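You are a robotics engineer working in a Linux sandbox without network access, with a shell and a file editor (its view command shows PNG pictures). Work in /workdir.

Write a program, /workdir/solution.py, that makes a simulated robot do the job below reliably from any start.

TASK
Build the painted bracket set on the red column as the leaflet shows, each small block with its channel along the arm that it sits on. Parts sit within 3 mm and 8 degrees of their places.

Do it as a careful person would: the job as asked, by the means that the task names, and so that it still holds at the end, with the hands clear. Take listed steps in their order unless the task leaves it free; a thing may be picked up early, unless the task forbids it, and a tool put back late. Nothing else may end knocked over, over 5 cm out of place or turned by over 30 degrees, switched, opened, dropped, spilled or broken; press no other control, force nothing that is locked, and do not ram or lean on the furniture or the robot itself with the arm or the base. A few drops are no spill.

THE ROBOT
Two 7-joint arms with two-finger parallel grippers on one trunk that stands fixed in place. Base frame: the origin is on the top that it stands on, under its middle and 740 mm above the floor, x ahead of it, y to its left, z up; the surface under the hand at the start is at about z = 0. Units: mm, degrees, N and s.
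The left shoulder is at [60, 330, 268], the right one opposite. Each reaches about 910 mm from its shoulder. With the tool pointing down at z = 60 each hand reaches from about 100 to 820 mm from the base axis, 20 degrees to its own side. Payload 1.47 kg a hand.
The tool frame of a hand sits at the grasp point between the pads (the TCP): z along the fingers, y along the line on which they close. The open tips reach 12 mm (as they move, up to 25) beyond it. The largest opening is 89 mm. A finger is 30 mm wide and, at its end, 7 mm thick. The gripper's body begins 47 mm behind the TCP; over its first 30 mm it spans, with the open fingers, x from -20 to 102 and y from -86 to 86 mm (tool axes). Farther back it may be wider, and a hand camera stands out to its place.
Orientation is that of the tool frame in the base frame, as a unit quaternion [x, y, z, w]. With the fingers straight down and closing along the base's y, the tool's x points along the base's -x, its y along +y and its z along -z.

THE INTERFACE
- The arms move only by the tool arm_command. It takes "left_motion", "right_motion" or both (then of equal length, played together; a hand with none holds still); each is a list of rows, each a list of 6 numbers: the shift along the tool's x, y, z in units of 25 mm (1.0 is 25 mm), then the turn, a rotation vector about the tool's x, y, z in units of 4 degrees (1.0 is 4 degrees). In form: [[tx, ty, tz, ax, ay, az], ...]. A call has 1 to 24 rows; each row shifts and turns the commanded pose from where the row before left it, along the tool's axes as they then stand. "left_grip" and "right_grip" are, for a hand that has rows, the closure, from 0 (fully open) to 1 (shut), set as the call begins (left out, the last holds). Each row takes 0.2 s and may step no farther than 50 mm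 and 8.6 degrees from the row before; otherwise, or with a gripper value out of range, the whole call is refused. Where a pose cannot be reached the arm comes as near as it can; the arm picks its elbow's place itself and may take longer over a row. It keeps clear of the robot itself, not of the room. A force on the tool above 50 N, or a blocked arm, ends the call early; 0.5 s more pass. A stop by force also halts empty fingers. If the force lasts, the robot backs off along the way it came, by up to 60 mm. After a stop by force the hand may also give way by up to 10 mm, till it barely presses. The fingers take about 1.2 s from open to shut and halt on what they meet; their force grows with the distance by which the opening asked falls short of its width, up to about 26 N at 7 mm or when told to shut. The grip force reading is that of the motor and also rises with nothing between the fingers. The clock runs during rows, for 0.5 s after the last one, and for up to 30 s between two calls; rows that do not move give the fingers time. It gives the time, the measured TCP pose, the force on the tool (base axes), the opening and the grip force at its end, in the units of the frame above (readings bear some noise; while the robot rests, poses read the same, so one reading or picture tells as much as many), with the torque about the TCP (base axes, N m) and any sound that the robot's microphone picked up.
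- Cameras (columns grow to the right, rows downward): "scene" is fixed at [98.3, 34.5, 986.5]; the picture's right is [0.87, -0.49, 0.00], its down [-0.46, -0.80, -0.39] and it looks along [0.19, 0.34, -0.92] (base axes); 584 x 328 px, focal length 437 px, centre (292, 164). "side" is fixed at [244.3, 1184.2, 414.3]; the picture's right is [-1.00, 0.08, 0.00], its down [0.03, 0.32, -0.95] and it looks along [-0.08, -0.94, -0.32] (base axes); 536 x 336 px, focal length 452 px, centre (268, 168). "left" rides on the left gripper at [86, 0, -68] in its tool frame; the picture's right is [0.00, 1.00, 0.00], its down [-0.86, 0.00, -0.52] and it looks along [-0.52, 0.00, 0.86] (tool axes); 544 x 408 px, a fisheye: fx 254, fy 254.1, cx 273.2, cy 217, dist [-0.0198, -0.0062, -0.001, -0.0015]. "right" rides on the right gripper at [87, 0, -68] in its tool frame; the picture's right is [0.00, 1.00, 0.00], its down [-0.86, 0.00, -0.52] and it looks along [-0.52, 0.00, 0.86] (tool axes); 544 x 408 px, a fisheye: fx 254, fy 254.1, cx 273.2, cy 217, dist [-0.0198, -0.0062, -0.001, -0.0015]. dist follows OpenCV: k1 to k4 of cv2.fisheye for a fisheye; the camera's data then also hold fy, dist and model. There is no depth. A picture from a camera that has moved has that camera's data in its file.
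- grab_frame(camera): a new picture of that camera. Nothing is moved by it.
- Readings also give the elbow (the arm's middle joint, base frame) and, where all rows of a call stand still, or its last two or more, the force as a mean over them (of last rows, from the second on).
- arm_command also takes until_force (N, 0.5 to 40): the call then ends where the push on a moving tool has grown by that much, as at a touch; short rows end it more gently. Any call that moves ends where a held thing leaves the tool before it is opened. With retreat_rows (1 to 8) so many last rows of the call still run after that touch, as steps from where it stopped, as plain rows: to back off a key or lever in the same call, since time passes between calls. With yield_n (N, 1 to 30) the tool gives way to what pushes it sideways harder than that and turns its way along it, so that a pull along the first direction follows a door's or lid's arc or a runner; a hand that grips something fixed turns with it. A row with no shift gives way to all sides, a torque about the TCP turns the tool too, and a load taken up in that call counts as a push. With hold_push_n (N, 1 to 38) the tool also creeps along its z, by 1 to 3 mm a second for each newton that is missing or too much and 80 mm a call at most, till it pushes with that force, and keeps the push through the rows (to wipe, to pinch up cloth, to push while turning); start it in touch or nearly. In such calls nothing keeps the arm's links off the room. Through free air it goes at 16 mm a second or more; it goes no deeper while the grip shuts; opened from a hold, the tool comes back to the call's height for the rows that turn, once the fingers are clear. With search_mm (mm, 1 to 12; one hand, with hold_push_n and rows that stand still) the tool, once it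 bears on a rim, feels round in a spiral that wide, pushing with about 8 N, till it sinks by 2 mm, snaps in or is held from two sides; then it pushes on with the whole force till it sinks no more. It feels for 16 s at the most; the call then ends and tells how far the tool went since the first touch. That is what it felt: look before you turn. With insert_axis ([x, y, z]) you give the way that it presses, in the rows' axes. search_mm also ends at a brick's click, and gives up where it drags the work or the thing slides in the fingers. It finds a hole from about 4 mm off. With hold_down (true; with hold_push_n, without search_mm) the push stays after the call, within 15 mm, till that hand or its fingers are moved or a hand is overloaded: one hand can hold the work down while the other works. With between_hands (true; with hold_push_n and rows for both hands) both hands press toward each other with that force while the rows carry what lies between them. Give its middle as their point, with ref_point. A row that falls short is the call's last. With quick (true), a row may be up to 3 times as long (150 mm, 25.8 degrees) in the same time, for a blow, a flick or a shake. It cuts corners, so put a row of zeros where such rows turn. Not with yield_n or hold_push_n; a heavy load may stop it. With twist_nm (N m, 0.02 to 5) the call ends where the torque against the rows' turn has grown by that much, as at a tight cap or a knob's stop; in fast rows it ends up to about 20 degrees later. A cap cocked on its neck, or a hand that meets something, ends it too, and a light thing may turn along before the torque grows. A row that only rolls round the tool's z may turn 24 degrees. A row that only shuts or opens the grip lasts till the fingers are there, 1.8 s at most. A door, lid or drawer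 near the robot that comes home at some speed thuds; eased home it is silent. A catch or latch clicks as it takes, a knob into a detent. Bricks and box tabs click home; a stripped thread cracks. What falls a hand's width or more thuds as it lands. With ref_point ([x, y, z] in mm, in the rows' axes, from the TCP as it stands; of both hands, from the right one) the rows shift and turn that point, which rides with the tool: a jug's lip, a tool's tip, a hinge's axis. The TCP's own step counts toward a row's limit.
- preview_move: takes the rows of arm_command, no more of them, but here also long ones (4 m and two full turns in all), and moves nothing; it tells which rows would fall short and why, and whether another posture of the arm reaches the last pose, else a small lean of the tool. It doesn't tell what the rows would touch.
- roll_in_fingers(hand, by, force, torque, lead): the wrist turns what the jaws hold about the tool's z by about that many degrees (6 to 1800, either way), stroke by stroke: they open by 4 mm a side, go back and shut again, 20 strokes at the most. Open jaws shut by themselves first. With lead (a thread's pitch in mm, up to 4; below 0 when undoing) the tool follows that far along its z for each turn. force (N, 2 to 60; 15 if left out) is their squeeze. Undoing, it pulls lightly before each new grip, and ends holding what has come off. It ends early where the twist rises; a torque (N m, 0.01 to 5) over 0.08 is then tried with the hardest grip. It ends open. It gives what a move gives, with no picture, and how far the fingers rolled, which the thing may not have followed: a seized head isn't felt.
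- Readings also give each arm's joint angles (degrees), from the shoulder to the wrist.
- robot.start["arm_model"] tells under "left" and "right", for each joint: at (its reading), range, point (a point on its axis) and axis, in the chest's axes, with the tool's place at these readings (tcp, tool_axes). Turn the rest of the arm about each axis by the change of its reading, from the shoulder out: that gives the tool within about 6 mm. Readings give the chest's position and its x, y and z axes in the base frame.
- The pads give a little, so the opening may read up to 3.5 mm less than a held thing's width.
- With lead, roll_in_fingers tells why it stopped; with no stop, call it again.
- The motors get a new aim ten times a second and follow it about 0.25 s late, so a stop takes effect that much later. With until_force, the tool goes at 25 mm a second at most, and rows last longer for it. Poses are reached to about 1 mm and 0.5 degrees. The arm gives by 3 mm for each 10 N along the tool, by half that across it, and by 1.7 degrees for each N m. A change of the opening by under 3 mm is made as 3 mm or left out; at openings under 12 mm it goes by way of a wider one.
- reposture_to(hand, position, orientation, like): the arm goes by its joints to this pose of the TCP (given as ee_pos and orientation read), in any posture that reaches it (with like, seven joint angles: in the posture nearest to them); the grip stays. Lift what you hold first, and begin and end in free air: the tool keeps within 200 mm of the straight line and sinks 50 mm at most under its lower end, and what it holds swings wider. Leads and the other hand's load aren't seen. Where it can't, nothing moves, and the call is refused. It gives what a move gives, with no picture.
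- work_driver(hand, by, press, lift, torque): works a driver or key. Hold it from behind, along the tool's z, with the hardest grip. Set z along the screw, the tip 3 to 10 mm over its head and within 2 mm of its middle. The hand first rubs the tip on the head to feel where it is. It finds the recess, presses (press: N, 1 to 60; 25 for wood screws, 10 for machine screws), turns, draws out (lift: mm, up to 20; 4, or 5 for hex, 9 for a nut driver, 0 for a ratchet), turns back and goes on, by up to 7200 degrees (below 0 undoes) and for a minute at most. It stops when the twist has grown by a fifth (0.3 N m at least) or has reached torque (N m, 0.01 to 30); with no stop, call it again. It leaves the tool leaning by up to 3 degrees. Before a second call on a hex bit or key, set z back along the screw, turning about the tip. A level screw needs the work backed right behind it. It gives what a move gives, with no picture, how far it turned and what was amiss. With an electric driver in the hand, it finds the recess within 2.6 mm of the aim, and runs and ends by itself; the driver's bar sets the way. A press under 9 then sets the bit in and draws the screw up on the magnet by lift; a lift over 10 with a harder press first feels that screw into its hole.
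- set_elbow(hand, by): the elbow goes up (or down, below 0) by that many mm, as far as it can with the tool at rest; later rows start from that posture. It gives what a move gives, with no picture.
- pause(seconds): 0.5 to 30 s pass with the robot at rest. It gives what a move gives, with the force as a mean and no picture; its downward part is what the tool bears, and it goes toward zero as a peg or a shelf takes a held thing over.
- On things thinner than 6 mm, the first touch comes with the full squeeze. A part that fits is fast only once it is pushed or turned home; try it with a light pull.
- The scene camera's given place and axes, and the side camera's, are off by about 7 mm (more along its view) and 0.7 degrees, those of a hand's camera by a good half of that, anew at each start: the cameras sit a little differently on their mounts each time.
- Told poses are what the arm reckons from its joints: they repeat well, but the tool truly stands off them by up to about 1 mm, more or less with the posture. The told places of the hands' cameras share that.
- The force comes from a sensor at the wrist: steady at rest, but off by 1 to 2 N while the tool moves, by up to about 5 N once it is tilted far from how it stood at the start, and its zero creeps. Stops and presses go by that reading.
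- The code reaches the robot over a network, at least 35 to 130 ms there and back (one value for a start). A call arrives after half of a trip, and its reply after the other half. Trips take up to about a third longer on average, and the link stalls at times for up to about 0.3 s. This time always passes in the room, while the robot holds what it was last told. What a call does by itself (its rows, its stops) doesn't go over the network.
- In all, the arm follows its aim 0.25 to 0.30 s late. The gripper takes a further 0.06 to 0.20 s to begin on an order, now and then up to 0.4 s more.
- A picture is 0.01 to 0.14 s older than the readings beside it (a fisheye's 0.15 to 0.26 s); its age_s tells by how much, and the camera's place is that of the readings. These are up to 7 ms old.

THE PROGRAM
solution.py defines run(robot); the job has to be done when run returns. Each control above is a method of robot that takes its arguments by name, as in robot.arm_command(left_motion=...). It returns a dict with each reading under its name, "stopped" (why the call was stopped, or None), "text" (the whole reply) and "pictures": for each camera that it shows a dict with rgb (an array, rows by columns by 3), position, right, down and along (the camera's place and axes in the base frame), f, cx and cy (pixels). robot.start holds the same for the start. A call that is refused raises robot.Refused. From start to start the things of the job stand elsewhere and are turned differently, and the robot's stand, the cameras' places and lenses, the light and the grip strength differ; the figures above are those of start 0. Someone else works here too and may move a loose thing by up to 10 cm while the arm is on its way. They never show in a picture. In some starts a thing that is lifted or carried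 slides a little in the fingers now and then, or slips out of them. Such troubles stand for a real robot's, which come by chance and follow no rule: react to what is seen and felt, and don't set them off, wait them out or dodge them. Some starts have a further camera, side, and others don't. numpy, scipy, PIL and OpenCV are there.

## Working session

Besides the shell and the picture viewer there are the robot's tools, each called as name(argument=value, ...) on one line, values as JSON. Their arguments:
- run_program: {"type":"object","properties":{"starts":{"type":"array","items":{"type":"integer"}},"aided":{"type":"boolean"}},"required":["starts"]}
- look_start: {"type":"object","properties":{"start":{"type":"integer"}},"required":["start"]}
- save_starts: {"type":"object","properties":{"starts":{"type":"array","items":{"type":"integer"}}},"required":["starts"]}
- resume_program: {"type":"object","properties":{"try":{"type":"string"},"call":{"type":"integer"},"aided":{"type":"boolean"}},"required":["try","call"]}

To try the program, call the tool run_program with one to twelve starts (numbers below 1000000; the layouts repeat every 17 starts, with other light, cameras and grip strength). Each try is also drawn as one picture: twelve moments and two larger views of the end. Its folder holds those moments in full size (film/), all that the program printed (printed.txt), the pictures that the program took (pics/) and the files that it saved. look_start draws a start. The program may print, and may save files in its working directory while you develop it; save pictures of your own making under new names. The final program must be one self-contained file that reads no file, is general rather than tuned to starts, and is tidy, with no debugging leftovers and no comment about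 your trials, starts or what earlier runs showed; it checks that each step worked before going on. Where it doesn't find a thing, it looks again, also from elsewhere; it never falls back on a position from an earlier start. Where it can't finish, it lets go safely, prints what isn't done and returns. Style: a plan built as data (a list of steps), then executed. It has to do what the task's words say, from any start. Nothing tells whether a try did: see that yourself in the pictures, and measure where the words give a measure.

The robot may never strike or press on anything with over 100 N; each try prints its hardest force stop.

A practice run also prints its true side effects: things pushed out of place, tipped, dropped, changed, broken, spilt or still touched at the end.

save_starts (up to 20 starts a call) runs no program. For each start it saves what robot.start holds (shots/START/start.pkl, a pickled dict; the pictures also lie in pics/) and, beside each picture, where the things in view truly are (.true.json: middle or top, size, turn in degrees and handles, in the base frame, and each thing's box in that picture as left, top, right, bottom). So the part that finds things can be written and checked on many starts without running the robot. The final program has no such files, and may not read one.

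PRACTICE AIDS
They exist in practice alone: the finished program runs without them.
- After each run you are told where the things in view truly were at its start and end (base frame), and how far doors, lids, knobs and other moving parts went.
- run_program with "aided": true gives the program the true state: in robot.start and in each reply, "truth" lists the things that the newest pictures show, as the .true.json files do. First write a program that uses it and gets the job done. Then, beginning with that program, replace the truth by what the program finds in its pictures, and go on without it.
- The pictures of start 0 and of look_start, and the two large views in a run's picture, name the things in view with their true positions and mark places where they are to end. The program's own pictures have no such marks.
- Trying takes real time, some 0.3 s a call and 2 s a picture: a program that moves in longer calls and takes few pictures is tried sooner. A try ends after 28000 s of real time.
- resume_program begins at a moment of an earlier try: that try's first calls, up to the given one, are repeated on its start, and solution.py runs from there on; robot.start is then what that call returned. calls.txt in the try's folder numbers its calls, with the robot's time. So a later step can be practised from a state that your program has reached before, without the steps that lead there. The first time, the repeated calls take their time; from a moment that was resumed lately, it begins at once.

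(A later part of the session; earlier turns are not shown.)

```bash
cd /workdir; cat src/c_arm.py src/d_scene.py
```

```text
# ---------------------------------------------------------------- the arms

class Trouble(Exception):
    """A step did not go as planned."""


class Chain:
    """An arm's kinematics, from the model that the robot tells."""

    def __init__(self, model, chest):
        self.at, self.limits = np.array(model['at']), np.array(model['range'])
        self.points = place(chest, model['point'])
        self.axes = np.array(model['axis']) @ chest[:3, :3].T
        self.axes /= norm(self.axes)[:, None]
        self.tool = shift(*place(chest, model['tcp']))
        self.tool[:3, :3] = Rotation.from_matrix(chest[:3, :3] @ np.array(model['tool_axes']).T).as_matrix()
        self.shoulder = self.points[0]
        self.sense = np.sign(self.axes[0, 2])

    def frames(self, joints):
        """The tool's pose, and a point on each joint's axis with that axis."""
        moved, points, axes = np.eye(4), np.empty((7, 3)), np.empty((7, 3))
        for i, (point, axis) in enumerate(zip(self.points, self.axes)):
            points[i], axes[i] = moved[:3, :3] @ point + moved[:3, 3], moved[:3, :3] @ axis
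            swing = turn(*axis * (joints[i] - self.at[i]))
            swing[:3, 3] = point - swing[:3, :3] @ point
            moved = moved @ swing
        return moved @ self.tool, points, axes

    def solve(self, pose, joints, locked=()):
        """The joint angles nearest to the given ones that reach the pose, or None."""
        joints, free = np.array(joints, float), [i for i in range(7) if i not in locked]
        for _ in range(25):
            tool, points, axes = self.frames(joints)
            error = difference(pose, tool) * (1, 1, 1, 4, 4, 4)
            if norm(error) < 0.5:
                return joints
            slopes = np.c_[np.radians(np.cross(axes, tool[:3, 3] - points)), 4 * axes][free].T
            step = slopes.T @ np.linalg.solve(slopes @ slopes.T + 1e-3 * np.eye(6), error)
            joints[free] += step / max(1, np.abs(step).max() / 20)
        return None

    def margin(self, joints):
        """How far the joint nearest to an end of its range is from it."""
        return np.minimum(joints - self.limits[:, 0], self.limits[:, 1] - joints).min()

    def links(self, joints):
        """The tool's pose, and balls (x, y, z, radius) that fill the arm's near and far half."""
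        tool, points, axes = self.frames(joints)
        shoulder, top, elbow, wrist, flange = points[[1, 2, 3, 5, 6]]
        at_shoulder, at_elbow, at_wrist = axes[[1, 3, 5]] * self.sense
        upper, fore = (top - shoulder) / 293, axes[4] * self.sense
        near = [beads(53, 1, shoulder * (1, 1, 0.15), shoulder * (1, 1, 0.22)),
                beads(43, 6, shoulder * (1, 1, 0.35), shoulder),
                beads(47, 3, shoulder, shoulder + 78 * at_shoulder, shoulder + 78 * at_shoulder + 110 * upper,
                      shoulder + 120 * upper),
                beads(48, 4, shoulder + 160 * upper, top)]
        far = [beads(48, 3, elbow, elbow - 75 * at_elbow, wrist - 280 * fore - 70 * at_elbow, wrist - 270 * fore),
               beads(46, 3, wrist - 230 * fore, wrist - 160 * fore),
               beads(38, 3, wrist - 140 * fore, wrist - 80 * fore - 60 * at_wrist, wrist - 60 * at_wrist),
               beads(42, 3, wrist + 15 * at_wrist, flange - 110 * tool[:3, 2], flange)]
        return tool, np.vstack(near), np.vstack(far)

    def polar(self, pose):
        """Distance and bearing from the shoulder, height, lean (2) and roll: 0 with the camera outward."""
        x, y = pose[:2, 3] - self.shoulder[:2]
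        bearing = math.degrees(math.atan2(y, x))
        axis = np.array([pose[2, 1], -pose[2, 0]])
        lean = axis / (norm(axis) + 1e-12) * math.degrees(math.atan2(norm(axis), -pose[2, 2]))
        level = turn(z=-bearing) @ pose @ turn(*lean)
        return np.array([math.hypot(x, y), bearing, pose[2, 3], *lean, math.degrees(math.atan2(level[1, 0], level[0, 0]))])

    def from_polar(self, values):
        distance, bearing, height, lean_x, lean_y, roll = values
        return (shift(*self.shoulder[:2], height) @ turn(z=bearing) @ shift(distance)
                @ turn(z=roll + 180) @ FINGERS_DOWN @ turn(-lean_x, -lean_y))

    def posture(self, pose):
        """The joint angles, elbow up, for the pose; None where they do not reach it."""
        distance, bearing, _, _, _, roll = self.polar(pose)
        home = np.array([bearing * self.sense, 0, 0, 125, 0, 55, -roll * self.sense])
        joints = self.solve(pose, home, locked=(2,)) if distance < 850 else None
        return joints if joints is not None and self.margin(joints) > 2 and joints[3] > 35 else None


def line(start, goal, step=40):
    """A straight way in rows that the arm takes."""
    change = difference(goal, start)
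    count = max(1, math.ceil(norm(change[:3]) / step), math.ceil(norm(change[3:]) / 8))
    return [nudged(start, change * (i + 1) / count) for i in range(count)]


class Arm:
    """One arm with its gripper and camera. Both arms share one record of the latest readings."""

    def __init__(self, robot, name, readings):
        self.robot, self.name, self.readings = robot, name, readings
        chest = shift(*readings['chest position'])
        chest[:3, :3] = Rotation.from_matrix(np.array(readings['chest axes']).T).as_matrix()
        self.chain = Chain(readings['arm_model'][name], chest)
        self.aim = self.pose
        self.mount = np.zeros(6)
        self.side = np.sign(self.chain.shoulder[1])
        self.rest = self.chain.from_polar([330, 85 * self.side, 350, 0, 0, 0])
        tool, near, far = self.chain.links(self.chain.posture(self.rest))
        hand = [carried(tool, balls) for balls in gripper_balls(89)]
        self.resting_space = np.r_[near + (0, 0, 0, 30), np.vstack([far, *hand]) + (0, 0, 0, 20)]

    @property
    def pose(self):
        pose = shift(*self.readings[f'{self.name}_ee_pos'])
        pose[:3, :3] = Rotation.from_quat(self.readings[f'{self.name}_orientation']).as_matrix()
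        return pose

    @property
    def opening(self):
        return self.readings[f'{self.name}_grip_width']

    @property
    def support(self):
        """The upward force on the tool."""
        return self.readings[f'{self.name}_force'][2]

    def order(self, control, **arguments):
        try:
            reply = getattr(self.robot, control)(**arguments)
        except self.robot.Refused as refusal:
            raise Trouble(f'the {self.name} arm refused: {refusal}') from None
        self.readings.update(reply)
        return reply

    def rows(self, poses):
        steps = [inverse(a) @ b for a, b in zip([self.aim, *poses], poses)]
        return [np.r_[step[:3, 3] / 25, rotation_of(step) / 4].tolist() for step in steps]

    def play(self, poses, opening=None, **options):
        """Goes through the poses. Returns why it ended early, or None."""
        if opening is not None:
            options[f'{self.name}_grip'] = float(np.clip(1 - opening / 89, 0, 1))
        for first in range(0, len(poses), 24):
            batch = poses[first:first + 24]
            reply = self.order('arm_command', **{f'{self.name}_motion': self.rows(batch)}, **options)
            self.aim = batch[-1]
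            error = difference(self.pose, self.aim)
            if reply['stopped'] or 'out of reach' in reply['text'] or norm(error[:3]) > 6:
                self.aim = self.pose
                return reply['stopped'] or 'out of reach'
        return None

    def go(self, poses, **options):
        reason = self.play(poses, **options)
        if reason:
            raise Trouble(f'the {self.name} arm did not arrive: {reason}')

    def move(self, goal, step=40):
        self.go(line(self.aim, goal, step))

    def swing(self, goal):
        """Goes to the goal joint by joint, ending with the elbow up."""
        reply = self.order('reposture_to', hand=self.name, position=goal[:3, 3].tolist(),
                           orientation=Rotation.from_matrix(goal[:3, :3]).as_quat().tolist(),
                           like=self.chain.posture(goal).tolist())
        self.aim = self.pose if reply['stopped'] else goal
        if reply['stopped']:
            raise Trouble(f'the {self.name} arm did not arrive: {reply["stopped"]}')

    def grip(self, opening):
        self.play([self.aim], opening)

    def settle(self, goal):
        """Each move lands a little differently: hops till the tool stands close enough to the goal."""
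        bias = np.zeros(6)
        for _ in range(4):
            aim = nudged(goal, -bias)
            self.go([*line(self.aim, raised(aim, 2), 10), aim, aim])
            error = difference(self.pose, goal)
            if norm(error[:2]) < 0.4 and abs(error[5]) < 0.3:
                return
            bias[[0, 1, 5]] += 0.6 * error[[0, 1, 5]]

    def feel_down(self, height, push):
        """Steps down toward that height till the tool at rest is pushed up with that force."""
        self.play([self.aim] * 4)
        free = self.support
        while self.support - free < push and self.aim[2, 3] > height:
            self.play([raised(self.aim, -1.5)] * 4)

    def look(self):
        self.play([self.aim])
        return View(self.robot.grab_frame(camera=self.name)['pictures'][self.name], self)


# ---------------------------------------------------------------- planning

Grip = namedtuple('Grip', 'hold width cost')
Choice = namedtuple('Choice', 'cost part arm grip direct')

# For each shape: its width between the pads, and (offset toward the camera, height of the tips, cost).
FINGER_PLACES = {
    CAP: (56, [(0, 10, 0)]),
    BLOCK: (30, [(0, 3.3, 0)]),
    SHORT_GREEN: (18, [(0, 16.5, 0), (28, 16.5, 1), (-28, 16.5, 1), (46, 8, 2), (-46, 8, 2)]),
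    SHORT_BLUE: (18, [(28, 16.5, 0), (-28, 16.5, 0), (46, 8, 1.5), (-46, 8, 1.5)]),
    LONG_GREEN: (18, [(0, 14, 0), (28, 23, 1), (60, 18, 3), (-60, 18, 3)]),
    LONG_BLUE: (18, [(28, 23, 0), (60, 18, 3), (-60, 18, 3)]),
}
TILTS = (0, -12, 12, -20, 20, -25, 25, -30, 30, -35, 35, 45)
OPEN_TO_TAKE, OPEN_TO_LEAVE = 20, 10
RELAY_COST = 6


def grips(part):
    """The ways to hold a part, cheapest first. A hold is the tool's pose in the part's frame."""
    width, places = FINGER_PLACES[part.shape]
    ways = []
    for (along, height, cost), yaw, tilt in itertools.product(places, range(0, 360, 90 if width > 20 else 180), TILTS):
        rise = 15.5 * math.sin(math.radians(abs(tilt)))
        hold = (turn(z=yaw) @ shift(-along, 0, height + rise) @ FINGERS_DOWN @ turn(y=tilt)
                @ shift(z=-finger_reach(width)))
        if height + 2 * rise < part.shape.high[2] + 5:
            ways.append(Grip(hold, width, cost + abs(tilt) / 10))
    return sorted(ways, key=lambda grip: grip.cost)


def alike(shape, pose):
    """The poses in which the shape looks the same as in this one."""
    return [pose @ turn(z=yaw) for yaw in range(0, 360, shape.period)]


class Scene:
    """What is known of the table, and which ways the arms can take over it."""

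    def __init__(self, arms):
        self.arms, self.room = arms, Room()
        self.loose, self.built, self.foreseen = [], {}, []
        self.outline = None
        self.failures = []

    @property
    def parts(self):
        return self.loose + list(self.built.values())

    @property
    def column(self):
        return self.built['column']

    def besides(self, part):
        return [other for other in self.parts if other is not part]

    def other(self, arm):
        return self.arms[arm is self.arms[0]]

    def load(self, arm):
        return next((part for part in self.loose if part.holder is arm), None)

    @contextmanager
    def foreseeing(self, shape):
        """Counts all as built that comes before the last part of that shape. Gives that part's place."""
        last = max(i for i, step in enumerate(PLAN) if step.shape is shape)
        self.foreseen = [Part(step.shape, self.column.pose @ step.place)
                         for step in PLAN[:last] if step.name not in self.built]
        try:
            yield self.column.pose @ PLAN[last].place
        finally:
            self.foreseen = []

    def map_room(self, views):
        """Notes the room that the views show to be free, and the stretch of table that the kit lies on."""
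        shoulders = [arm.chain.shoulder for arm in self.arms]
        stands = [beads(63, 6, shoulder * (1, 1, 0), shoulder) for shoulder in shoulders]
        self.room.carve(views, self.parts, np.vstack([POST[:6], *stands]))
        corners = [place(part.pose, part.shape.corners) for part in self.parts]
        self.outline = ConvexHull(np.vstack(corners + shoulders)[:, :2])

    def risk(self, arm, joints, opening, spared=(), load=None, margin=0.0):
        """Infinite where the arm would touch the robot or a part; else it grows near them and near the unseen."""
        if joints is None:
            return math.inf
        tool, near, far = arm.chain.links(joints)
        fingers, body = (carried(tool, balls) for balls in gripper_balls(round(opening)))
        outer = np.r_[fingers, body]
        if load:
            points = place(tool @ load.pose, load.shape.points[::8])
            fingers = np.r_[fingers, np.c_[points, np.zeros(len(points))]]
        moving = np.r_[fingers, body, far]
        to_robot = min(gap_between(outer, near) - 28, gap_between(np.r_[fingers, body], near) - 10,
                       gap_between(moving, POST) - 14, gap_between(moving, self.other(arm).resting_space))
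        moving[:, 3] += margin + np.r_[np.full(len(fingers), 0.3), np.full(len(body) + len(far), 2.0)]
        to_things = (moving[:, 2] - moving[:, 3]).min()
        for part in self.parts + self.foreseen:
            if part.holder is None and part not in spared:
                close = moving[norm(moving[:, :3] - part.middle) < part.shape.radius + moving[:, 3] + 5]
                if len(close):
                    gaps = part.shape.distance(place(inverse(part.pose), close[:, :3])) - close[:, 3]
                    to_things = min(to_things, gaps.min())
        if min(to_robot, to_things) < 0:
            return math.inf
        return (max(0, 5 - self.room.gap(moving)) / 5 + max(0, 20 - arm.chain.margin(joints)) / 30
                + (max(0, 18 - to_robot) / 9) ** 2 + max(0, 2 - to_things) * 1.5 + max(0, 65 - joints[3]) / 15)

    def passing_risk(self, arm, pose, margin):
        """The risk of the pose for the hand as it is, with its load."""
        return self.risk(arm, arm.chain.posture(pose), arm.opening, (), self.load(arm), margin)

    def work_risk(self, arm, pose, opening, spared=()):
        """The risk of coming to the pose along the fingers."""
        risk = 0
        for distance in (0, 22, 45):
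            if risk < math.inf:
                risk = max(risk, self.risk(arm, arm.chain.posture(backed(pose, distance)), opening, spared))
        return risk

    def best_hold(self, arm, poses, grip, spared=()):
        """Of these poses of a held part, the one that is safest to set it down in, with its risk."""
        return min(((self.work_risk(arm, pose @ grip.hold, grip.width + OPEN_TO_LEAVE, spared), pose)
                    for pose in poses), key=lambda entry: entry[0])

    def choose(self, candidates, goal, limit=math.inf):
        """Which part to take, with which arm and how, to bring it to the goal or at least nearer."""
        best = Choice(limit, None, None, None, False)
        for rank, part in enumerate(candidates):
            for grip, arm in itertools.product(grips(part), self.arms):
                pose = part.pose @ grip.hold
                cost = grip.cost + 8 * rank + sum(5 for failed in self.failures if norm(difference(pose, failed)) < 12)
                if cost < best.cost:
                    cost += self.work_risk(arm, pose, grip.width + OPEN_TO_TAKE, [part])
                if cost < best.cost:
                    onward = self.best_hold(arm, alike(part.shape, goal), grip, [part])[0]
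                    cost += min(onward + grip.cost, RELAY_COST)
                    if cost < best.cost:
                        cost += self.way_up(arm, backed(pose, 45), 300, grip.width + OPEN_TO_TAKE, None)[0]
                    if cost < best.cost:
                        best = Choice(cost, part, arm, grip, onward + grip.cost < RELAY_COST)
        return best if best.part else None

    def clearing(self, arm, grip, goal):
        """A free place on the table to set the held part down, from which it can be taken to the goal."""
        shape = self.load(arm).shape
        low, high = self.outline.min_bound, self.outline.max_bound
        grid = np.array(list(itertools.product(*(np.arange(a, b, 25) for a, b in zip(low, high)), [0])))
        grid = grid[np.argsort(norm(grid - arm.pose[:3, 3]))]
        standing = [other for other in self.parts if other.holder is None]
        for limit in (1.5, RELAY_COST, math.inf):
            for middle, yaw in itertools.product(grid, range(0, 360, 45)):
                pose = shift(*middle) @ turn(z=yaw)
                points = place(pose, shape.points[::8])
                if ((points[:, :2] @ self.outline.equations[:, :2].T + self.outline.equations[:, 2]).max() < 0
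                        and self.room.gap(np.c_[points, np.zeros(len(points))]) > 20
                        and gap_between(np.c_[points, np.zeros(len(points))], POST) > 30
                        and all(other.shape.distance(place(inverse(other.pose), points)).min() > 25 for other in standing)
                        and self.best_hold(arm, [pose], grip)[0] < limit
                        and (limit == math.inf or self.choose([Part(shape, pose)], goal, limit))):
                    return pose
        raise Trouble(f'there is no free place for the {shape.name}')

    def way_up(self, arm, pose, height, opening, load):
        """The safest pose at that height that a straight way joins with this one, with its risk."""
        chain, best = arm.chain, (math.inf, None)
        above = raised(pose, height - pose[2, 3])
        distance, bearing = chain.polar(pose)[:2]
        outward = turn(z=bearing)[:3, 0] * (np.clip(distance, 280, 560) - distance)
        slant = pose[:3, 2] * (-150, -150, 0)
        offsets = [(0, 0, 0), outward, slant, (70, 0, 0), (150, 0, 0), (100, 120, 0), (100, -120, 0), (-100, 0, 0)]
        for extra, offset in enumerate(offsets):
            via = shift(*offset) @ above
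            risk = 0.05 * extra + self.risk(arm, chain.posture(via), opening, (), load, 18)
            for step in line(pose, via, 20)[1:-1]:
                if risk < best[0]:
                    risk = max(risk, 0.3 * self.risk(arm, chain.posture(step), opening, (), load))
            if risk < best[0]:
                best = (risk, via)
        return best

    def route(self, arm, goal, opening, load=None):
        """The poses on a clear way to the goal, no higher than need be: up, and round the shoulder."""
        chain, best = arm.chain, (math.inf, None)
        lowest = max(125, arm.aim[2, 3], goal[2, 3])
        for height in np.arange(lowest, max(lowest, 380) + 1, 35):
            detour = (height - lowest) / 200
            if detour >= best[0]:
                break
            risks, ends = zip(*(self.way_up(arm, end, height, opening, load) for end in (arm.aim, goal)))
            if max(risks) + detour >= best[0]:
                continue
            first, last = (chain.polar(end) for end in ends)
            count = math.ceil(max(2, abs(last[0] - first[0]) / 220, abs(last[1] - first[1]) / 60))
            for bulge in (0, 70, 140, -70):
                vias = [chain.from_polar(first + (last - first) * share + (bulge * (0 < share < 1), 0, 0, 0, 0, 0))
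                        for share in np.linspace(0, 1, count + 1)]
                risk = detour + abs(bulge) / 500 + max(*risks, self.swing_risk(arm, vias, opening, load))
                if risk < best[0]:
                    best = (risk, vias)
                if risk < detour + max(risks) + 0.1:
                    break
        if best[1] is None:
            raise Trouble(f'the {arm.name} arm has no clear way')
        return best[1]

    def swing_risk(self, arm, vias, opening, load):
        """The risk of going through the poses joint by joint."""
        postures, risk = [arm.chain.posture(via) for via in vias], 0
        if any(joints is None for joints in postures):
            return math.inf
        for first, last in zip(postures, postures[1:]):
            change = last - first
            for share in np.linspace(0, 1, 2 + int(np.abs(change).max() / 15 + np.abs(change[:4]).max() / 4)):
                if risk < math.inf:
                    risk = max(risk, self.risk(arm, first + change * share, opening, (), load, 18))
        return risk
```

```bash
cd /workdir; cat src/e_job.py; cat dev/spy.py dev/build.sh dev/n.sh dev/t.py
```

```text
# ---------------------------------------------------------------- keeping track of things

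# Where each hand looks from: distance and bearing from its shoulder, and the camera's side.
LOOKOUTS = [(400, 65, -100), (400, 25, 100), (560, 15, 0), (420, -15, -100), (560, -30, 0), (400, -50, 100)]
MORE_LOOKOUTS = [(320, -60, -60), (540, -50, 110), (300, -10, 30), (560, -5, -110), (300, 35, -40), (520, 50, 110)]


def nearest(poses, pose):
    return min(poses, key=lambda other: norm(difference(other, pose)))


class Scout:
    """Moves the arms over the table and keeps the scene in line with what their cameras show."""

    def __init__(self, robot):
        readings = dict(robot.start)
        self.arms = [Arm(robot, name, readings) for name in ('left', 'right')]
        self.scene = Scene(self.arms)

    def travel(self, arm, goal):
        """Brings a hand to the goal on a clear way, once the other one is at rest."""
        scene, other = self.scene, self.scene.other(arm)
        if norm(difference(other.aim, other.rest)) > 10 and goal is not arm.rest:
            self.travel(other, other.rest)
        change = difference(goal, arm.aim)
        if norm(change[:3]) > 120 or norm(change[3:]) > 25 or any(
                scene.passing_risk(arm, pose, 1) == math.inf for pose in line(arm.aim, goal, 20)):
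            first, *vias = scene.route(arm, goal, arm.opening, scene.load(arm))
            arm.move(first)
            for via in vias:
                arm.swing(via)
        arm.move(goal, 25)

    def pictures(self, arm, pose):
        """Two pictures from different places, the last one from the pose."""
        heading = yaw_of(pose @ turn(x=180))
        sides = [shift(*place(turn(z=heading + direction), (60, 0, height))) @ pose
                 for height in (5, 40) for direction in (180, 135, -135, 90, -90, 0)]
        risks = [self.scene.passing_risk(arm, side, 6) + 0.2 * rank for rank, side in enumerate(sides)]
        views = []
        for stand in ([sides[np.argmin(risks)]] if min(risks) < math.inf else []) + [pose]:
            self.travel(arm, stand)
            views.append(arm.look())
        return views

    def survey(self, lookouts):
        """Pictures of the whole table by both hands."""
        views = []
        for arm, (distance, bearing, roll) in itertools.product(self.arms, lookouts):
            with suppress(Trouble):
                self.travel(arm, arm.chain.from_polar([distance, bearing * arm.side, 340, 0, 0, roll * arm.side]))
                views.append(arm.look())
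        return views

    def look_around(self, arm, point, height, rolls=(-110, 0, 110)):
        """Pictures from over the point, with the camera on different sides."""
        distance, bearing = arm.chain.polar(shift(*point))[:2]
        views = []
        for roll in rolls:
            for up, out in itertools.product((0, 50, 100, 150), (0, -90, 90)):
                pose = arm.chain.from_polar([np.clip(distance + out, 250, 600), bearing, height + up, 0, 0, roll])
                if self.scene.passing_risk(arm, pose, 25) < 1:
                    self.travel(arm, pose)
                    views.append(arm.look())
                    break
        return views

    def prepare(self):
        """Finds the column and the parts, maps the free room and calibrates the hand cameras."""
        scene, views = self.scene, []
        for arm in self.arms:
            arm.move(raised(arm.aim, max(0, 350 - arm.aim[2, 3])))
            self.travel(arm, arm.rest)
        for lookouts in (LOOKOUTS, MORE_LOOKOUTS):
            views += self.survey(lookouts)
            calibrate([Part(shape, lying(shape, spot)) for shape in KIT for spot in spots(views, shape, TABLE, 700)],
                      views, (10, 8, 6, 4, 3, 2))
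            for column in discover(COLUMN, 1, views, [], TABLE, 750):
                column.pose = nearest(alike(COLUMN, column.pose), shift(*column.pose[:3, 3]) @ ACROSS)
                scene.built, scene.loose = {'column': column}, []
                for shape in KIT:
                    scene.loose += discover(shape, self.missing(shape), views, scene.parts, column.middle, 520)
            if scene.built and not any(map(self.missing, KIT)):
                break
        if not scene.built:
            raise Trouble('the column is not in sight')
        scene.map_room(views)
        for arm in self.arms[::-1]:
            views += self.look_around(arm, scene.column.middle, 190)
        agreement = calibrate(scene.parts, views, (3, 2, 1.5, 1.5))
        self.update(views, scene.column.middle, 600)
        note('prepare', agreement, [arm.mount for arm in self.arms], len(scene.loose), len(views))  #D
        scene.map_room(views)

    def missing(self, shape):
        return sum(step.shape is shape for step in PLAN) - sum(part.shape is shape for part in self.scene.parts)

    def confirm(self, part, views):
        """Fits a loose part anew. Tells whether the views show it about where it was."""
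        doubt = (4, 4, 1, 0.1, 0.1, 4) if part.foot < 100 else (3, 3, 2, 3, 3, 3)
        agreement, fitted = best_fit(part.shape, [part.pose], views, self.scene.besides(part), doubt, COARSE)
        note('confirm', part.shape.name, agreement, fitted and difference(fitted.pose, part.pose))  #D
        if agreement > SURE:
            part.pose = fitted.pose
        return agreement > SURE

    def showing(self, part, views):
        """The nearest views in which little of the part is hidden."""
        corners, others = place(part.pose, part.shape.corners), self.scene.besides(part)
        return [view for view in nearest_views(views, part.middle, 4, others) if view.shows(corners, others).mean() > 0.6]

    def update(self, views, middle, radius):
        """Brings what is known of the loose parts near middle in line with the views."""
        scene, doubtful = self.scene, []
        for part in scene.loose:
            if part.holder is None and norm(part.middle[:2] - middle[:2]) < radius:
                showing = self.showing(part, views)
                if showing and not self.confirm(part, showing):
                    doubtful.append((part, painted_share(part, showing, scene.parts)))
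        for part, _ in doubtful:
            scene.loose.remove(part)
        for shape in filter(self.missing, KIT):
            scene.loose += discover(shape, self.missing(shape), views, scene.parts, middle, radius + 100)
        for part, painted in doubtful:
            if painted > 0.7 and self.missing(part.shape) and not any(overlap(other, part) for other in scene.loose):
                scene.loose.append(part)

    def follow_column(self, views):
        """Fits the column, with what is built on it, anew. Tells whether the views show it about where it was."""
        built = list(self.scene.built.values())
        fitted = [Part(part.shape, part.pose) for part in built]
        agreement, = fit([(fitted, (3, 3, 1, 0.05, 0.05, 2))], views, self.scene.loose)
        note('column', agreement, difference(fitted[0].pose, built[0].pose))  #D
        if agreement > SURE:
            for part, twin in zip(built, fitted):
                part.pose = twin.pose
        return agreement > SURE

    def find_column(self, arm):
        """Looks for the column, which may have been moved with all that is built on it."""
        scene = self.scene
        views = self.look_around(arm, scene.column.middle, 300)
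        for lookouts in ((), LOOKOUTS):
            views += self.survey(lookouts)
            if self.follow_column(nearest_views(views, scene.column.middle, 3)):
                return
            for found in discover(COLUMN, 1, views, [], scene.column.middle, 200):
                change = nearest(alike(COLUMN, found.pose), scene.column.pose) @ inverse(scene.column.pose)
                for part in scene.built.values():
                    part.pose = change @ part.pose
                return
        raise Trouble('the column is not in sight')

    def search(self, arm, point):
        """Looks round the point, and then farther, for the parts whose place is not known."""
        scene = self.scene
        views = self.look_around(arm, point, 240)
        self.update(views, point, 250)
        for lookouts in (LOOKOUTS, MORE_LOOKOUTS):
            if any(map(self.missing, KIT)):
                views += self.survey(lookouts)
                self.update(views, scene.column.middle, 600)
        note_all(arm, self.scene)  #D


# ---------------------------------------------------------------- building

# Where a part is tried when it does not go in at once: along the camera's view and across it.
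FEELERS = [[(0, 0), (0.8, 0), (-0.8, 0), (0, 0.7), (0, -0.7)],
           [(0, 0), (1.5, 0), (-1.5, 0), (0.8, 0.7), (0.8, -0.7), (-0.8, 0.7), (-0.8, -0.7)]]
PLAY = np.array([0.2, 0.2, 0.5, 0, 0, 0.3])
STEADY = (0.6, 0.6, 0.3, 0.1, 0.1, 1)


class Builder(Scout):
    """Carries out the steps of the plan."""

    def __init__(self, robot):
        super().__init__(robot)
        self.arm, self.grip, self.weighed = self.arms[0], None, set()

    def goal_of(self, step):
        """Where the step's part fits into its guides, drawn toward its true place as far as the play allows."""
        guides = [(self.scene.built[name], PLACES[name]) for name in step.guides]
        planned = np.vstack([place(pose, part.shape.corners) for part, pose in guides])
        actual = np.vstack([place(part.pose, part.shape.corners) for part, _ in guides])
        a, b = ((points - points.mean(0))[:, :2] @ (1, 1j) for points in (planned, actual))
        goal = shift(*actual.mean(0)) @ turn(z=np.angle(np.vdot(a, b), deg=True)) @ shift(*-planned.mean(0)) @ step.place
        return nudged(goal, difference(self.scene.column.pose @ step.place, goal).clip(-PLAY, PLAY))

    def sight(self, part):
        """Brings the open hand over a part, and makes sure of its place and of what lies round it."""
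        scene, arm = self.scene, self.arm
        for _ in range(3):
            expected = part.pose
            views = self.pictures(arm, backed(part.pose @ self.grip.hold, 40))
            if not self.confirm(part, views):
                scene.loose.remove(part)
                raise Trouble(f'the {part.shape.name} is no longer in its place')
            if norm(difference(part.pose, expected)) < 8:
                break
        known = len(scene.loose)
        self.update(views, part.middle, 170)
        if len(scene.loose) < known or part not in scene.loose:
            raise Trouble(f'something near the {part.shape.name} is no longer in its place')

    def take(self, choice):
        """Grips the chosen part and lifts it."""
        scene, part, arm, grip = self.scene, choice.part, choice.arm, choice.grip
        self.arm, self.grip = arm, grip
        scene.failures.append(part.pose @ grip.hold)
        arm.grip(grip.width + OPEN_TO_TAKE)
        self.sight(part)
        pose, rise = part.pose @ grip.hold, 8 if part.foot < 100 else 40
        if scene.work_risk(arm, pose, grip.width + OPEN_TO_TAKE, [part]) == math.inf:
            raise Trouble(f'the {part.shape.name} cannot be gripped that way')
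        arm.move(backed(pose, 30), 10)
        arm.go(line(arm.aim, pose, 5) + [pose], until_force=10)
        arm.grip(0)
        note('gripped', arm.opening, difference(arm.pose, pose))  #D
        if abs(arm.opening - grip.width) > 4:
            raise Trouble(f'the fingers did not close on the {part.shape.name}')
        scene.failures.pop()
        part.pose, part.holder = inverse(arm.pose) @ part.pose, arm
        arm.move(raised(arm.aim, rise), 4)
        arm.move(backed(arm.aim, 37), 13)
        self.check_hold([arm.look()])

    def check_hold(self, views):
        """Fits the held part anew, as it may have slid or turned between the pads."""
        part = self.scene.load(self.arm)
        others, reaches = self.scene.besides(part), (4, 3, 2, 1.5, 1.5)
        steady = Part(part.shape, part.pose, self.arm)
        best = (fit([([steady], (2, 0.5, 0.4, 0.5, 1, 0.5))], views, others, reaches)[0] + 0.07, steady)
        first = best[0] - 0.07  #D
        for x, z, pitch in itertools.product((0, -4, 4, -9, 9), (0, 4), (0, -8, 8)) if best[0] < 0.9 else ():
            slid = Part(part.shape, shift(x, 0, z + 20) @ turn(y=pitch) @ shift(z=-20) @ part.pose, self.arm)
            agreement, = fit([([slid], (3, 0.5, 2, 0.5, 4, 0.5))], views, others, reaches)
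            best = max(best, (agreement, slid), key=lambda entry: entry[0])
        note('hold', first, best[0], 'steady' if best[1] is steady else 'SLID', difference(best[1].pose, part.pose))  #D
        if best[0] < SURE:
            raise Trouble(f'the {part.shape.name} does not sit in the fingers as it should')
        part.pose = best[1].pose
        note_held(self.arm, part)  #D

    def let_go(self):
        arm, part = self.arm, self.scene.load(self.arm)
        part.pose, part.holder = arm.pose @ part.pose, None
        arm.grip(self.grip.width + OPEN_TO_LEAVE)
        arm.move(backed(arm.aim, 10), 5)
        arm.move(backed(arm.aim, 35), 12)

    def set_down(self, rest):
        """Sets the held part on the table in that pose."""
        arm, part = self.arm, self.scene.load(self.arm)
        pose = rest @ inverse(part.pose)
        self.travel(arm, raised(backed(pose, 30), 15))
        arm.move(raised(pose, 12), 10)
        arm.play(line(arm.aim, raised(pose, -4), 2), until_force=5)
        self.let_go()
        part.pose = rest

    def line_up(self, step):
        """Brings the held part over its place and measures both by sight. Returns the part's goal."""
        scene, arm, part = self.scene, self.arm, self.scene.load(self.arm)
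        for _ in range(3):
            risk, goal = scene.best_hold(arm, alike(part.shape, self.goal_of(step)), self.grip)
            if risk == math.inf:
                break
            views = self.pictures(arm, raised(goal @ inverse(part.pose), step.rim + 25))
            self.check_hold(views)
            if self.follow_column(views):
                agreement = fit([([scene.built[name]], STEADY) for name in step.guides], views, scene.parts, (2, 1.5, 1.5))
                note('guides', agreement)  #D
                return nearest(alike(part.shape, self.goal_of(step)), goal)
            self.find_column(arm)
        raise Trouble(f'the {step.name} cannot be lined up with its place')

    def lower(self, step, goal, feelers):
        """Lowers the held part by feel, at and around its goal. Tells whether it went in."""
        arm = self.arm
        pose = goal @ inverse(self.scene.load(arm).pose)
        heading = turn(z=yaw_of(pose @ turn(x=180)))
        arm.move(raised(pose, step.rim + 4), 10)
        for along, across in feelers:
            arm.settle(shift(*place(heading, (along, across, step.rim + 3))) @ pose)
            stop = arm.play(line(arm.aim, raised(arm.aim, pose[2, 3] - arm.aim[2, 3] - 1), 2), until_force=6)
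            note('down', (along, across), difference(arm.pose, pose), arm.readings[arm.name + '_force'], stop and stop[:25])  #D
            if abs(arm.opening - self.grip.width) > 4 or 'left the tool' in (stop or ''):
                raise Trouble(f'the {step.name} slipped out of the fingers')
            if arm.pose[2, 3] - pose[2, 3] < 2.2:
                return True
        arm.move(raised(pose, step.rim + 25), 6)
        return False

    def seat(self, step):
        """Fits the held part into its place, lets go and checks that it sits there."""
        scene, arm, part = self.scene, self.arm, self.scene.load(self.arm)
        if not any(self.lower(step, self.line_up(step), feelers) for feelers in FEELERS):
            raise Trouble(f'the {step.name} does not go in')
        self.let_go()
        scene.loose.remove(part)
        part.pose = nearest(alike(part.shape, part.pose), self.goal_of(step))
        scene.built[step.name] = part
        self.verify(step, self.pictures(arm, arm.aim))
        note_truth(arm, scene)  #D

    def verify(self, step, views):
        """Measures a built part. One that is off its place counts as loose again, one that is gone as missing."""
        scene, part, goal = self.scene, self.scene.built[step.name], self.goal_of(step)
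        others = scene.besides(part)
        agreement, = fit([([part], (1, 1, 1, 1, 1, 1))], views, others, (3, 2, 1.5, 1.5))
        first = agreement  #D
        if agreement < 0.75:
            poses = [raised(goal, height) @ turn(y=pitch) for height in (step.rim / 2, step.rim) for pitch in (0, -8, 8)]
            perched, twin = best_fit(part.shape, poses, views, others, (3, 3, 3, 5, 5, 4), COARSE)
            if perched > max(agreement + 0.1, SURE):
                agreement, part.pose = perched, twin.pose
        error = difference(part.pose, goal)
        note('after', first, agreement, error, 'to column', difference(inverse(scene.column.pose @ step.place) @ part.pose, np.eye(4)))  #D
        if agreement < 0.4 or norm(error[:3]) > 2.5 or norm(error[3:]) > 6:
            del scene.built[step.name]
            scene.loose += [part] if agreement > SURE else []
            raise Trouble(f'the {step.name} does not sit in its place')

    def make_room(self):
        """Moves aside each part that would be hard to reach once more is built."""
        scene = self.scene
        for part in [part for part in scene.loose if part not in self.weighed and part.foot < 100]:
            with scene.foreseeing(part.shape) as goal:
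                later = scene.choose([part], goal)
            choice = scene.choose([part], goal, later.cost - 5.5 if later else math.inf)
            if choice:
                note('===== aside', part.shape.name, choice.arm.name, round(choice.cost, 1), later and later.cost, part.pose[:3, 3], choice.arm.chain.polar(part.pose @ choice.grip.hold))  #D
                self.take(choice)
                with scene.foreseeing(part.shape):
                    rest = scene.clearing(self.arm, self.grip, goal)
                self.set_down(rest)
            self.weighed.add(part)

    def carry_out(self, step):
        """Brings a part of the step's kind to its place, or to where it can be taken there."""
        scene, goal = self.scene, self.goal_of(step)
        candidates = sorted((part for part in scene.loose if part.shape is step.shape),
                            key=lambda part: norm(part.middle[:2] - scene.column.middle[:2]))
        choice = scene.choose(candidates, goal)
        if not choice:
            raise Trouble(f'no {step.shape.name} is within reach')
        note('=====', step.name, choice.arm.name, round(choice.cost, 1), choice.direct, choice.part.pose[:3, 3], choice.arm.chain.polar(choice.part.pose @ choice.grip.hold))  #D
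        self.take(choice)
        if choice.direct:
            self.seat(step)
        else:
            self.set_down(scene.clearing(self.arm, self.grip, goal))

    def empty_hand(self, goal):
        """Sets down what the hand still holds, opens it and draws it back."""
        arm, part = self.arm, self.scene.load(self.arm)
        if part:
            arm.grip(0)
            if abs(arm.opening - self.grip.width) < 4:
                arm.move(raised(arm.aim, 10), 5)
                return self.set_down(self.scene.clearing(arm, self.grip, goal))
            self.scene.loose.remove(part)
        if self.grip:
            arm.grip(max(arm.opening, self.grip.width + OPEN_TO_LEAVE))
            arm.play(line(arm.aim, backed(arm.aim, 30), 10))

    def undone(self, plan):
        return [step for step in plan if step.name not in self.scene.built]

    def execute(self, plan):
        """Works on the first step that is not done, till all are; after a setback it looks round first."""
        tries, setback = Counter(), False
        while self.undone(plan):
            step = self.undone(plan)[0]
            tries[step.name] += 1
            if tries[step.name] > TRIES:
                raise Trouble(f'the {step.name} could not be set in its place')
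            try:
                if setback:
                    point = self.arm.pose[:3, 3]
                    self.empty_hand(self.goal_of(step))
                    self.search(self.arm, point)
                setback = False
                self.make_room()
                self.carry_out(step)
            except Trouble as trouble:
                print(f'Setback at the {step.name}: {trouble}')
                setback = True

    def stand_back(self):
        """Lets go of what is still held and brings both hands clear."""
        with suppress(Trouble):
            if self.scene.load(self.arm):
                self.empty_hand(self.goal_of(self.undone(PLAN)[0]))
        for arm in self.arms:
            with suppress(Trouble):
                self.travel(arm, arm.rest)


def run(robot):
    builder = Builder(robot)
    try:
        builder.prepare()
        builder.execute(PLAN)
    except Trouble as trouble:
        print(f'Giving up: {trouble}')
    builder.stand_back()
    undone = [step.name for step in builder.undone(PLAN)]
    print(f'Not done: {", ".join(undone)}' if undone else 'The bracket set is built.')

import pickle, time
np.set_printoptions(precision=2,suppress=True,linewidth=250)
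BYNAME={'column plinth':COLUMN,'large cap block':CAP,'small block':BLOCK,'short green arm':SHORT_GREEN,'short blue arm':SHORT_BLUE,'long green arm':LONG_GREEN,'long blue arm':LONG_BLUE}
def truthparts(T): return [Part(BYNAME[t['name']],shift(*t['centre'][:2],0)@turn(z=t['yaw'])) for t in T if t['name'] in BYNAME]
_print=print
CALLS=[]; NOTES=[]; LOG=open('notes.txt','w'); BUILDERS=[]; CLOCK=[0]
def _fmt(a): return f'{a:.2f}' if isinstance(a,float) else '['+' '.join(map(_fmt,a))+']' if isinstance(a,(list,tuple)) else str(a)
def note(*a):
    _print(f'[{len(CALLS)-1} t{CLOCK[0]:.0f}]',*map(_fmt,a),file=LOG,flush=True)
    if BUILDERS:
        b=BUILDERS[0]; NOTES.append((len(CALLS),a[0],[x.mount.copy() for x in b.arms],[(p.shape.name,p.pose.copy(),p.holder and p.holder.name) for p in b.scene.parts],list(b.scene.built)))
def note_truth(arm,scene):
    T=arm.readings.get('truth')
    if T: note('  truth',[(t['name'][:8],t['centre'],t['yaw'],t['tilt']) for t in T if t['centre'][2]>100 and t['name'] in BYNAME][-3:])
def probe(*a): pass
def note_held(arm,part):
    m=place(arm.pose,part.middle); T=[t for t in arm.readings.get('truth') or [] if BYNAME.get(t['name']) is part.shape]
    if T:
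        t=min(T,key=lambda t:norm(t['centre']-m)); note('  true held',arm.pose[:3,:3].T@(t['centre']-m),'tilt',t['tilt'],'mine',lean_of(arm.pose@part.pose))
def note_all(arm,scene):
    for t in arm.readings.get('truth') or []:
        if t['name'] in BYNAME and not any(p.shape is BYNAME[t['name']] and norm(p.middle-t['centre'])<5 for p in scene.parts): note('  UNKNOWN',t['name'],t['centre'],t['yaw'],t['tilt'],t['foot_top_z'])
_init=Builder.__init__
def _init2(s,r): _init(s,r); BUILDERS.append(s)
Builder.__init__=_init2
class Spy:
    def __init__(s,r): s.r=r; s.start=r.start; s.Refused=r.Refused; CALLS.append(('start',{},dict(r.start)))
    def __getattr__(s,n):
        def f(**k):
            try: out=getattr(s.r,n)(**k)
            except s.Refused as e: CALLS.append((n,k,{'refused':str(e)})); note('REFUSED',n,str(e)); raise
            CALLS.append((n,k,dict(out))); CLOCK[0]=out.get('clock',CLOCK[0])
            extra=[l for l in out['text'].split('\n') if not l.startswith(('clock','left_','right_','chest','picture','left joints','right joints'))]
            if n!='grab_frame' and extra and not (len(extra)==1 and 'until_force' in k and 'force on the tool changed' in extra[0]): note('  text',n,extra)
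            return out
        return f
def print(*a,**k):
    _print(*a,**k)
    if 'file' not in k: note('PRINT',*a)
def spied(fn):
    def run(robot):
        t0=time.process_time()
        try: fn(Spy(robot))
        finally:
            pickle.dump((CALLS,NOTES),open('log.pkl','wb')); _print('calls',len(CALLS),'pictures',sum(c[0]=='grab_frame' for c in CALLS),'cpu',round(time.process_time()-t0))
    return run
run=spied(run)
#!/bin/bash
# build.sh [final | extra files...]
cd /workdir
if [ "$1" = final ]; then cat src/*.py | grep -v '#D$' > solution.py; else cat src/*.py dev/spy.py "$@" > solution.py; fi
python3 -m py_compile solution.py && wc -l solution.py; rm -rf __pycache__
#!/bin/bash
# n.sh run [pattern]
grep -v "rated\|  truth" /workdir/runs/$1/notes.txt | awk '/ prepare /{f=1} f' | grep -E "${2:-.}" | sed 's/  */ /g; s/\[ /[/g' | cut -c1-${W:-200}
import glob, pickle, numpy as np
np.set_printoptions(precision=2,suppress=True,linewidth=170)
for _f in sorted(glob.glob('/workdir/src/*.py')): exec(compile(open(_f).read(),_f,'exec'))
from PIL import Image
def note(*a): pass
class FakeArm:
    def __init__(s,name): s.name=name; s.mount=np.zeros(6)
def rdpose(rd,h):
    T=np.eye(4); T[:3,:3]=Rotation.from_quat(rd[h+'_orientation']).as_matrix(); T[:3,3]=rd[h+'_ee_pos']; return T
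def mkview(pic,rd,arm):
    arm.pose=rdpose(rd,arm.name); arm.opening=rd[arm.name+'_grip_width']; return View(pic,arm)
def draw(v,parts,S=4,crop=None,gain=1.6):
    im=cv2.resize(np.clip(v.rgb*gain,0,255).astype(np.uint8),None,fx=S,fy=S,interpolation=cv2.INTER_CUBIC); U=[]
    for p in parts:
        t=Trace(v,p,parts); u=(v.project(place(v.pose_of(p),t.points))+.5)*S-.5; U.append(u)
        for a in u: cv2.circle(im,(int(round(a[0])),int(round(a[1]))),1 if S>2 else 0,(255,0,255),-1)
    if crop:
        U=np.vstack(U); c=(U.min(0)+U.max(0))/2; r=(U.max(0)-U.min(0)).max()/2+25
        im=cv2.resize(cv2.getRectSubPix(im,(int(2*r),int(2*r)),tuple(c)),(crop,crop),interpolation=cv2.INTER_AREA)
    return im[::-1,::-1] if v.arm else im
def mont(ims,n=3,name='/workdir/v/a.png'):
    h=max(i.shape[0] for i in ims); w=max(i.shape[1] for i in ims)
    W=np.zeros((h*((len(ims)+n-1)//n),w*min(n,len(ims)),3),np.uint8)
    for j,i in enumerate(ims): W[(j//n)*h:(j//n)*h+i.shape[0],(j%n)*w:(j%n)*w+i.shape[1]]=i
    Image.fromarray(W).save(name)
BYNAME={'column plinth':COLUMN,'large cap block':CAP,'small block':BLOCK,'short green arm':SHORT_GREEN,'short blue arm':SHORT_BLUE,'long green arm':LONG_GREEN,'long blue arm':LONG_BLUE}
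def truthparts(T): return [Part(BYNAME[t['name']],shift(*t['centre'][:2],0)@turn(z=t['yaw'])) for t in T if t['name'] in BYNAME]
def loadviews(run):
    C,N=pickle.load(open(f'/workdir/runs/{run}/log.pkl','rb')); rd={}; AR={n:FakeArm(n) for n in ('left','right')}; V=[]; T={}
    for i,(n,k,r) in enumerate(C):
        rd.update(r)
        for t in r.get('truth',[]) or []: T[(t['name'],tuple(np.round(np.array(t['centre'])/8)))]=t
        if n=='grab_frame':
            c=k['camera']; v=mkview(r['pictures'][c],rd,AR[c]) if c in AR else View(r['pictures'][c]); v.call=i; v.rd=dict(rd); V.append(v)
    return V,C,N,list(T.values())
SURV=[f'013_start{s}' for s in (17,18,19,20,21,22,24,26,28,31,32,33)]
SH={s.name:s for s in BYNAME.values()}
def loadrun(run):
    V,C,N,T=loadviews(run); return {v.call:v for v in V},C,N
def state(N,V,call,tag=None):
    """parts and mounts as of the first note at or after the call"""
    n=[x for x in N if x[0]-1>=call and (tag is None or x[1]==tag)][0]; AR={v.arm.name:v.arm for v in V.values() if v.arm}
    for k,m in zip(('left','right'),n[2]):
        if k in AR: AR[k].mount=m.copy()
    return [Part(SH[a],b.copy(),AR[h] if h else None) for a,b,h in n[3]]
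def show(v,p,P,S=5,crop=560,gain=1.6):
    t=Trace(v,p,P); t.search(1.5); im=cv2.resize(np.clip(v.rgb*gain,0,255).astype(np.uint8),None,fx=S,fy=S,interpolation=cv2.INTER_CUBIC)
    U=(v.project(place(v.pose_of(p),t.points))+.5)*S-.5
    for u,c,o,w in zip(U,t.clear,t.offsets,t.share): cv2.circle(im,(int(round(u[0])),int(round(u[1]))),1,(255,0,0) if c<=.2 else (0,255,255) if abs(o)>=.8 else (255,255,255),-1)
    c=(U.min(0)+U.max(0))/2; r=(U.max(0)-U.min(0)).max()/2+6*S
    return cv2.resize(cv2.getRectSubPix(im,(int(2*r),int(2*r)),tuple(c)),(crop,crop),interpolation=cv2.INTER_AREA)[::-1,::-1]
```

```bash
cd /workdir; ls runs | tail -20; cat dev/exp6.py
```

```text
015_start7
015_start9
016_start3
017_start34
017_start41
018_start51
018_start52
018_start53
018_start54
018_start55
018_start56
018_start57
018_start58
018_start59
018_start60
018_start61
018_start62
019_start54
020_start54
021_start54

def run2(robot):
    C0,_=pickle.load(open('/workdir/runs/018_start54/log.pkl','rb')) if False else (None,None)
    rd=dict(robot.start); h=max(('left','right'),key=lambda h:rd[h+'_grip_force'])
    A=Arm.__new__(Arm); A.robot,A.name,A.readings=robot,h,rd; A.aim=A.pose
    goal=min((np.array(g) for g in GOALS),key=lambda g:norm(g[:2,3]-A.pose[:2,3])+abs(g[2,3]+32-A.pose[2,3]))
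    heading=turn(z=yaw_of(goal@turn(x=180)))
    for along,across in [(0,0),(1.2,0),(-1.2,0),(0,1.2),(2.5,0),(0,2.5),(4,0),(0,0)]:
        top=shift(*place(heading,(along,across,10)))@goal; A.move(raised(top,1),5); A.settle(top); A.play([A.aim]*4); f0=np.array(rd[h+'_force']); out=[]
        for z in (7.5,6,4.5,3,1.5,0,-1.5):
            p=raised(A.aim,goal[2,3]+z-A.aim[2,3]); A.play([p]*4); f=np.array(rd[h+'_force'])-f0; d=inverse(heading)[:3,:3]@(A.pose[:3,3]-goal[:3,3])
            out.append(f'{d[2]:.1f}({d[0]:.1f},{d[1]:.1f}):{f[2]:.1f}/{norm(f[:2]):.1f}')
            if f[2]>3.5: break
        note('off',along,across,' '.join(out)); A.move(raised(A.aim,goal[2,3]+11-A.aim[2,3]),3)
    note('text',rd['text'][-400:])
run=spied(run2)
```

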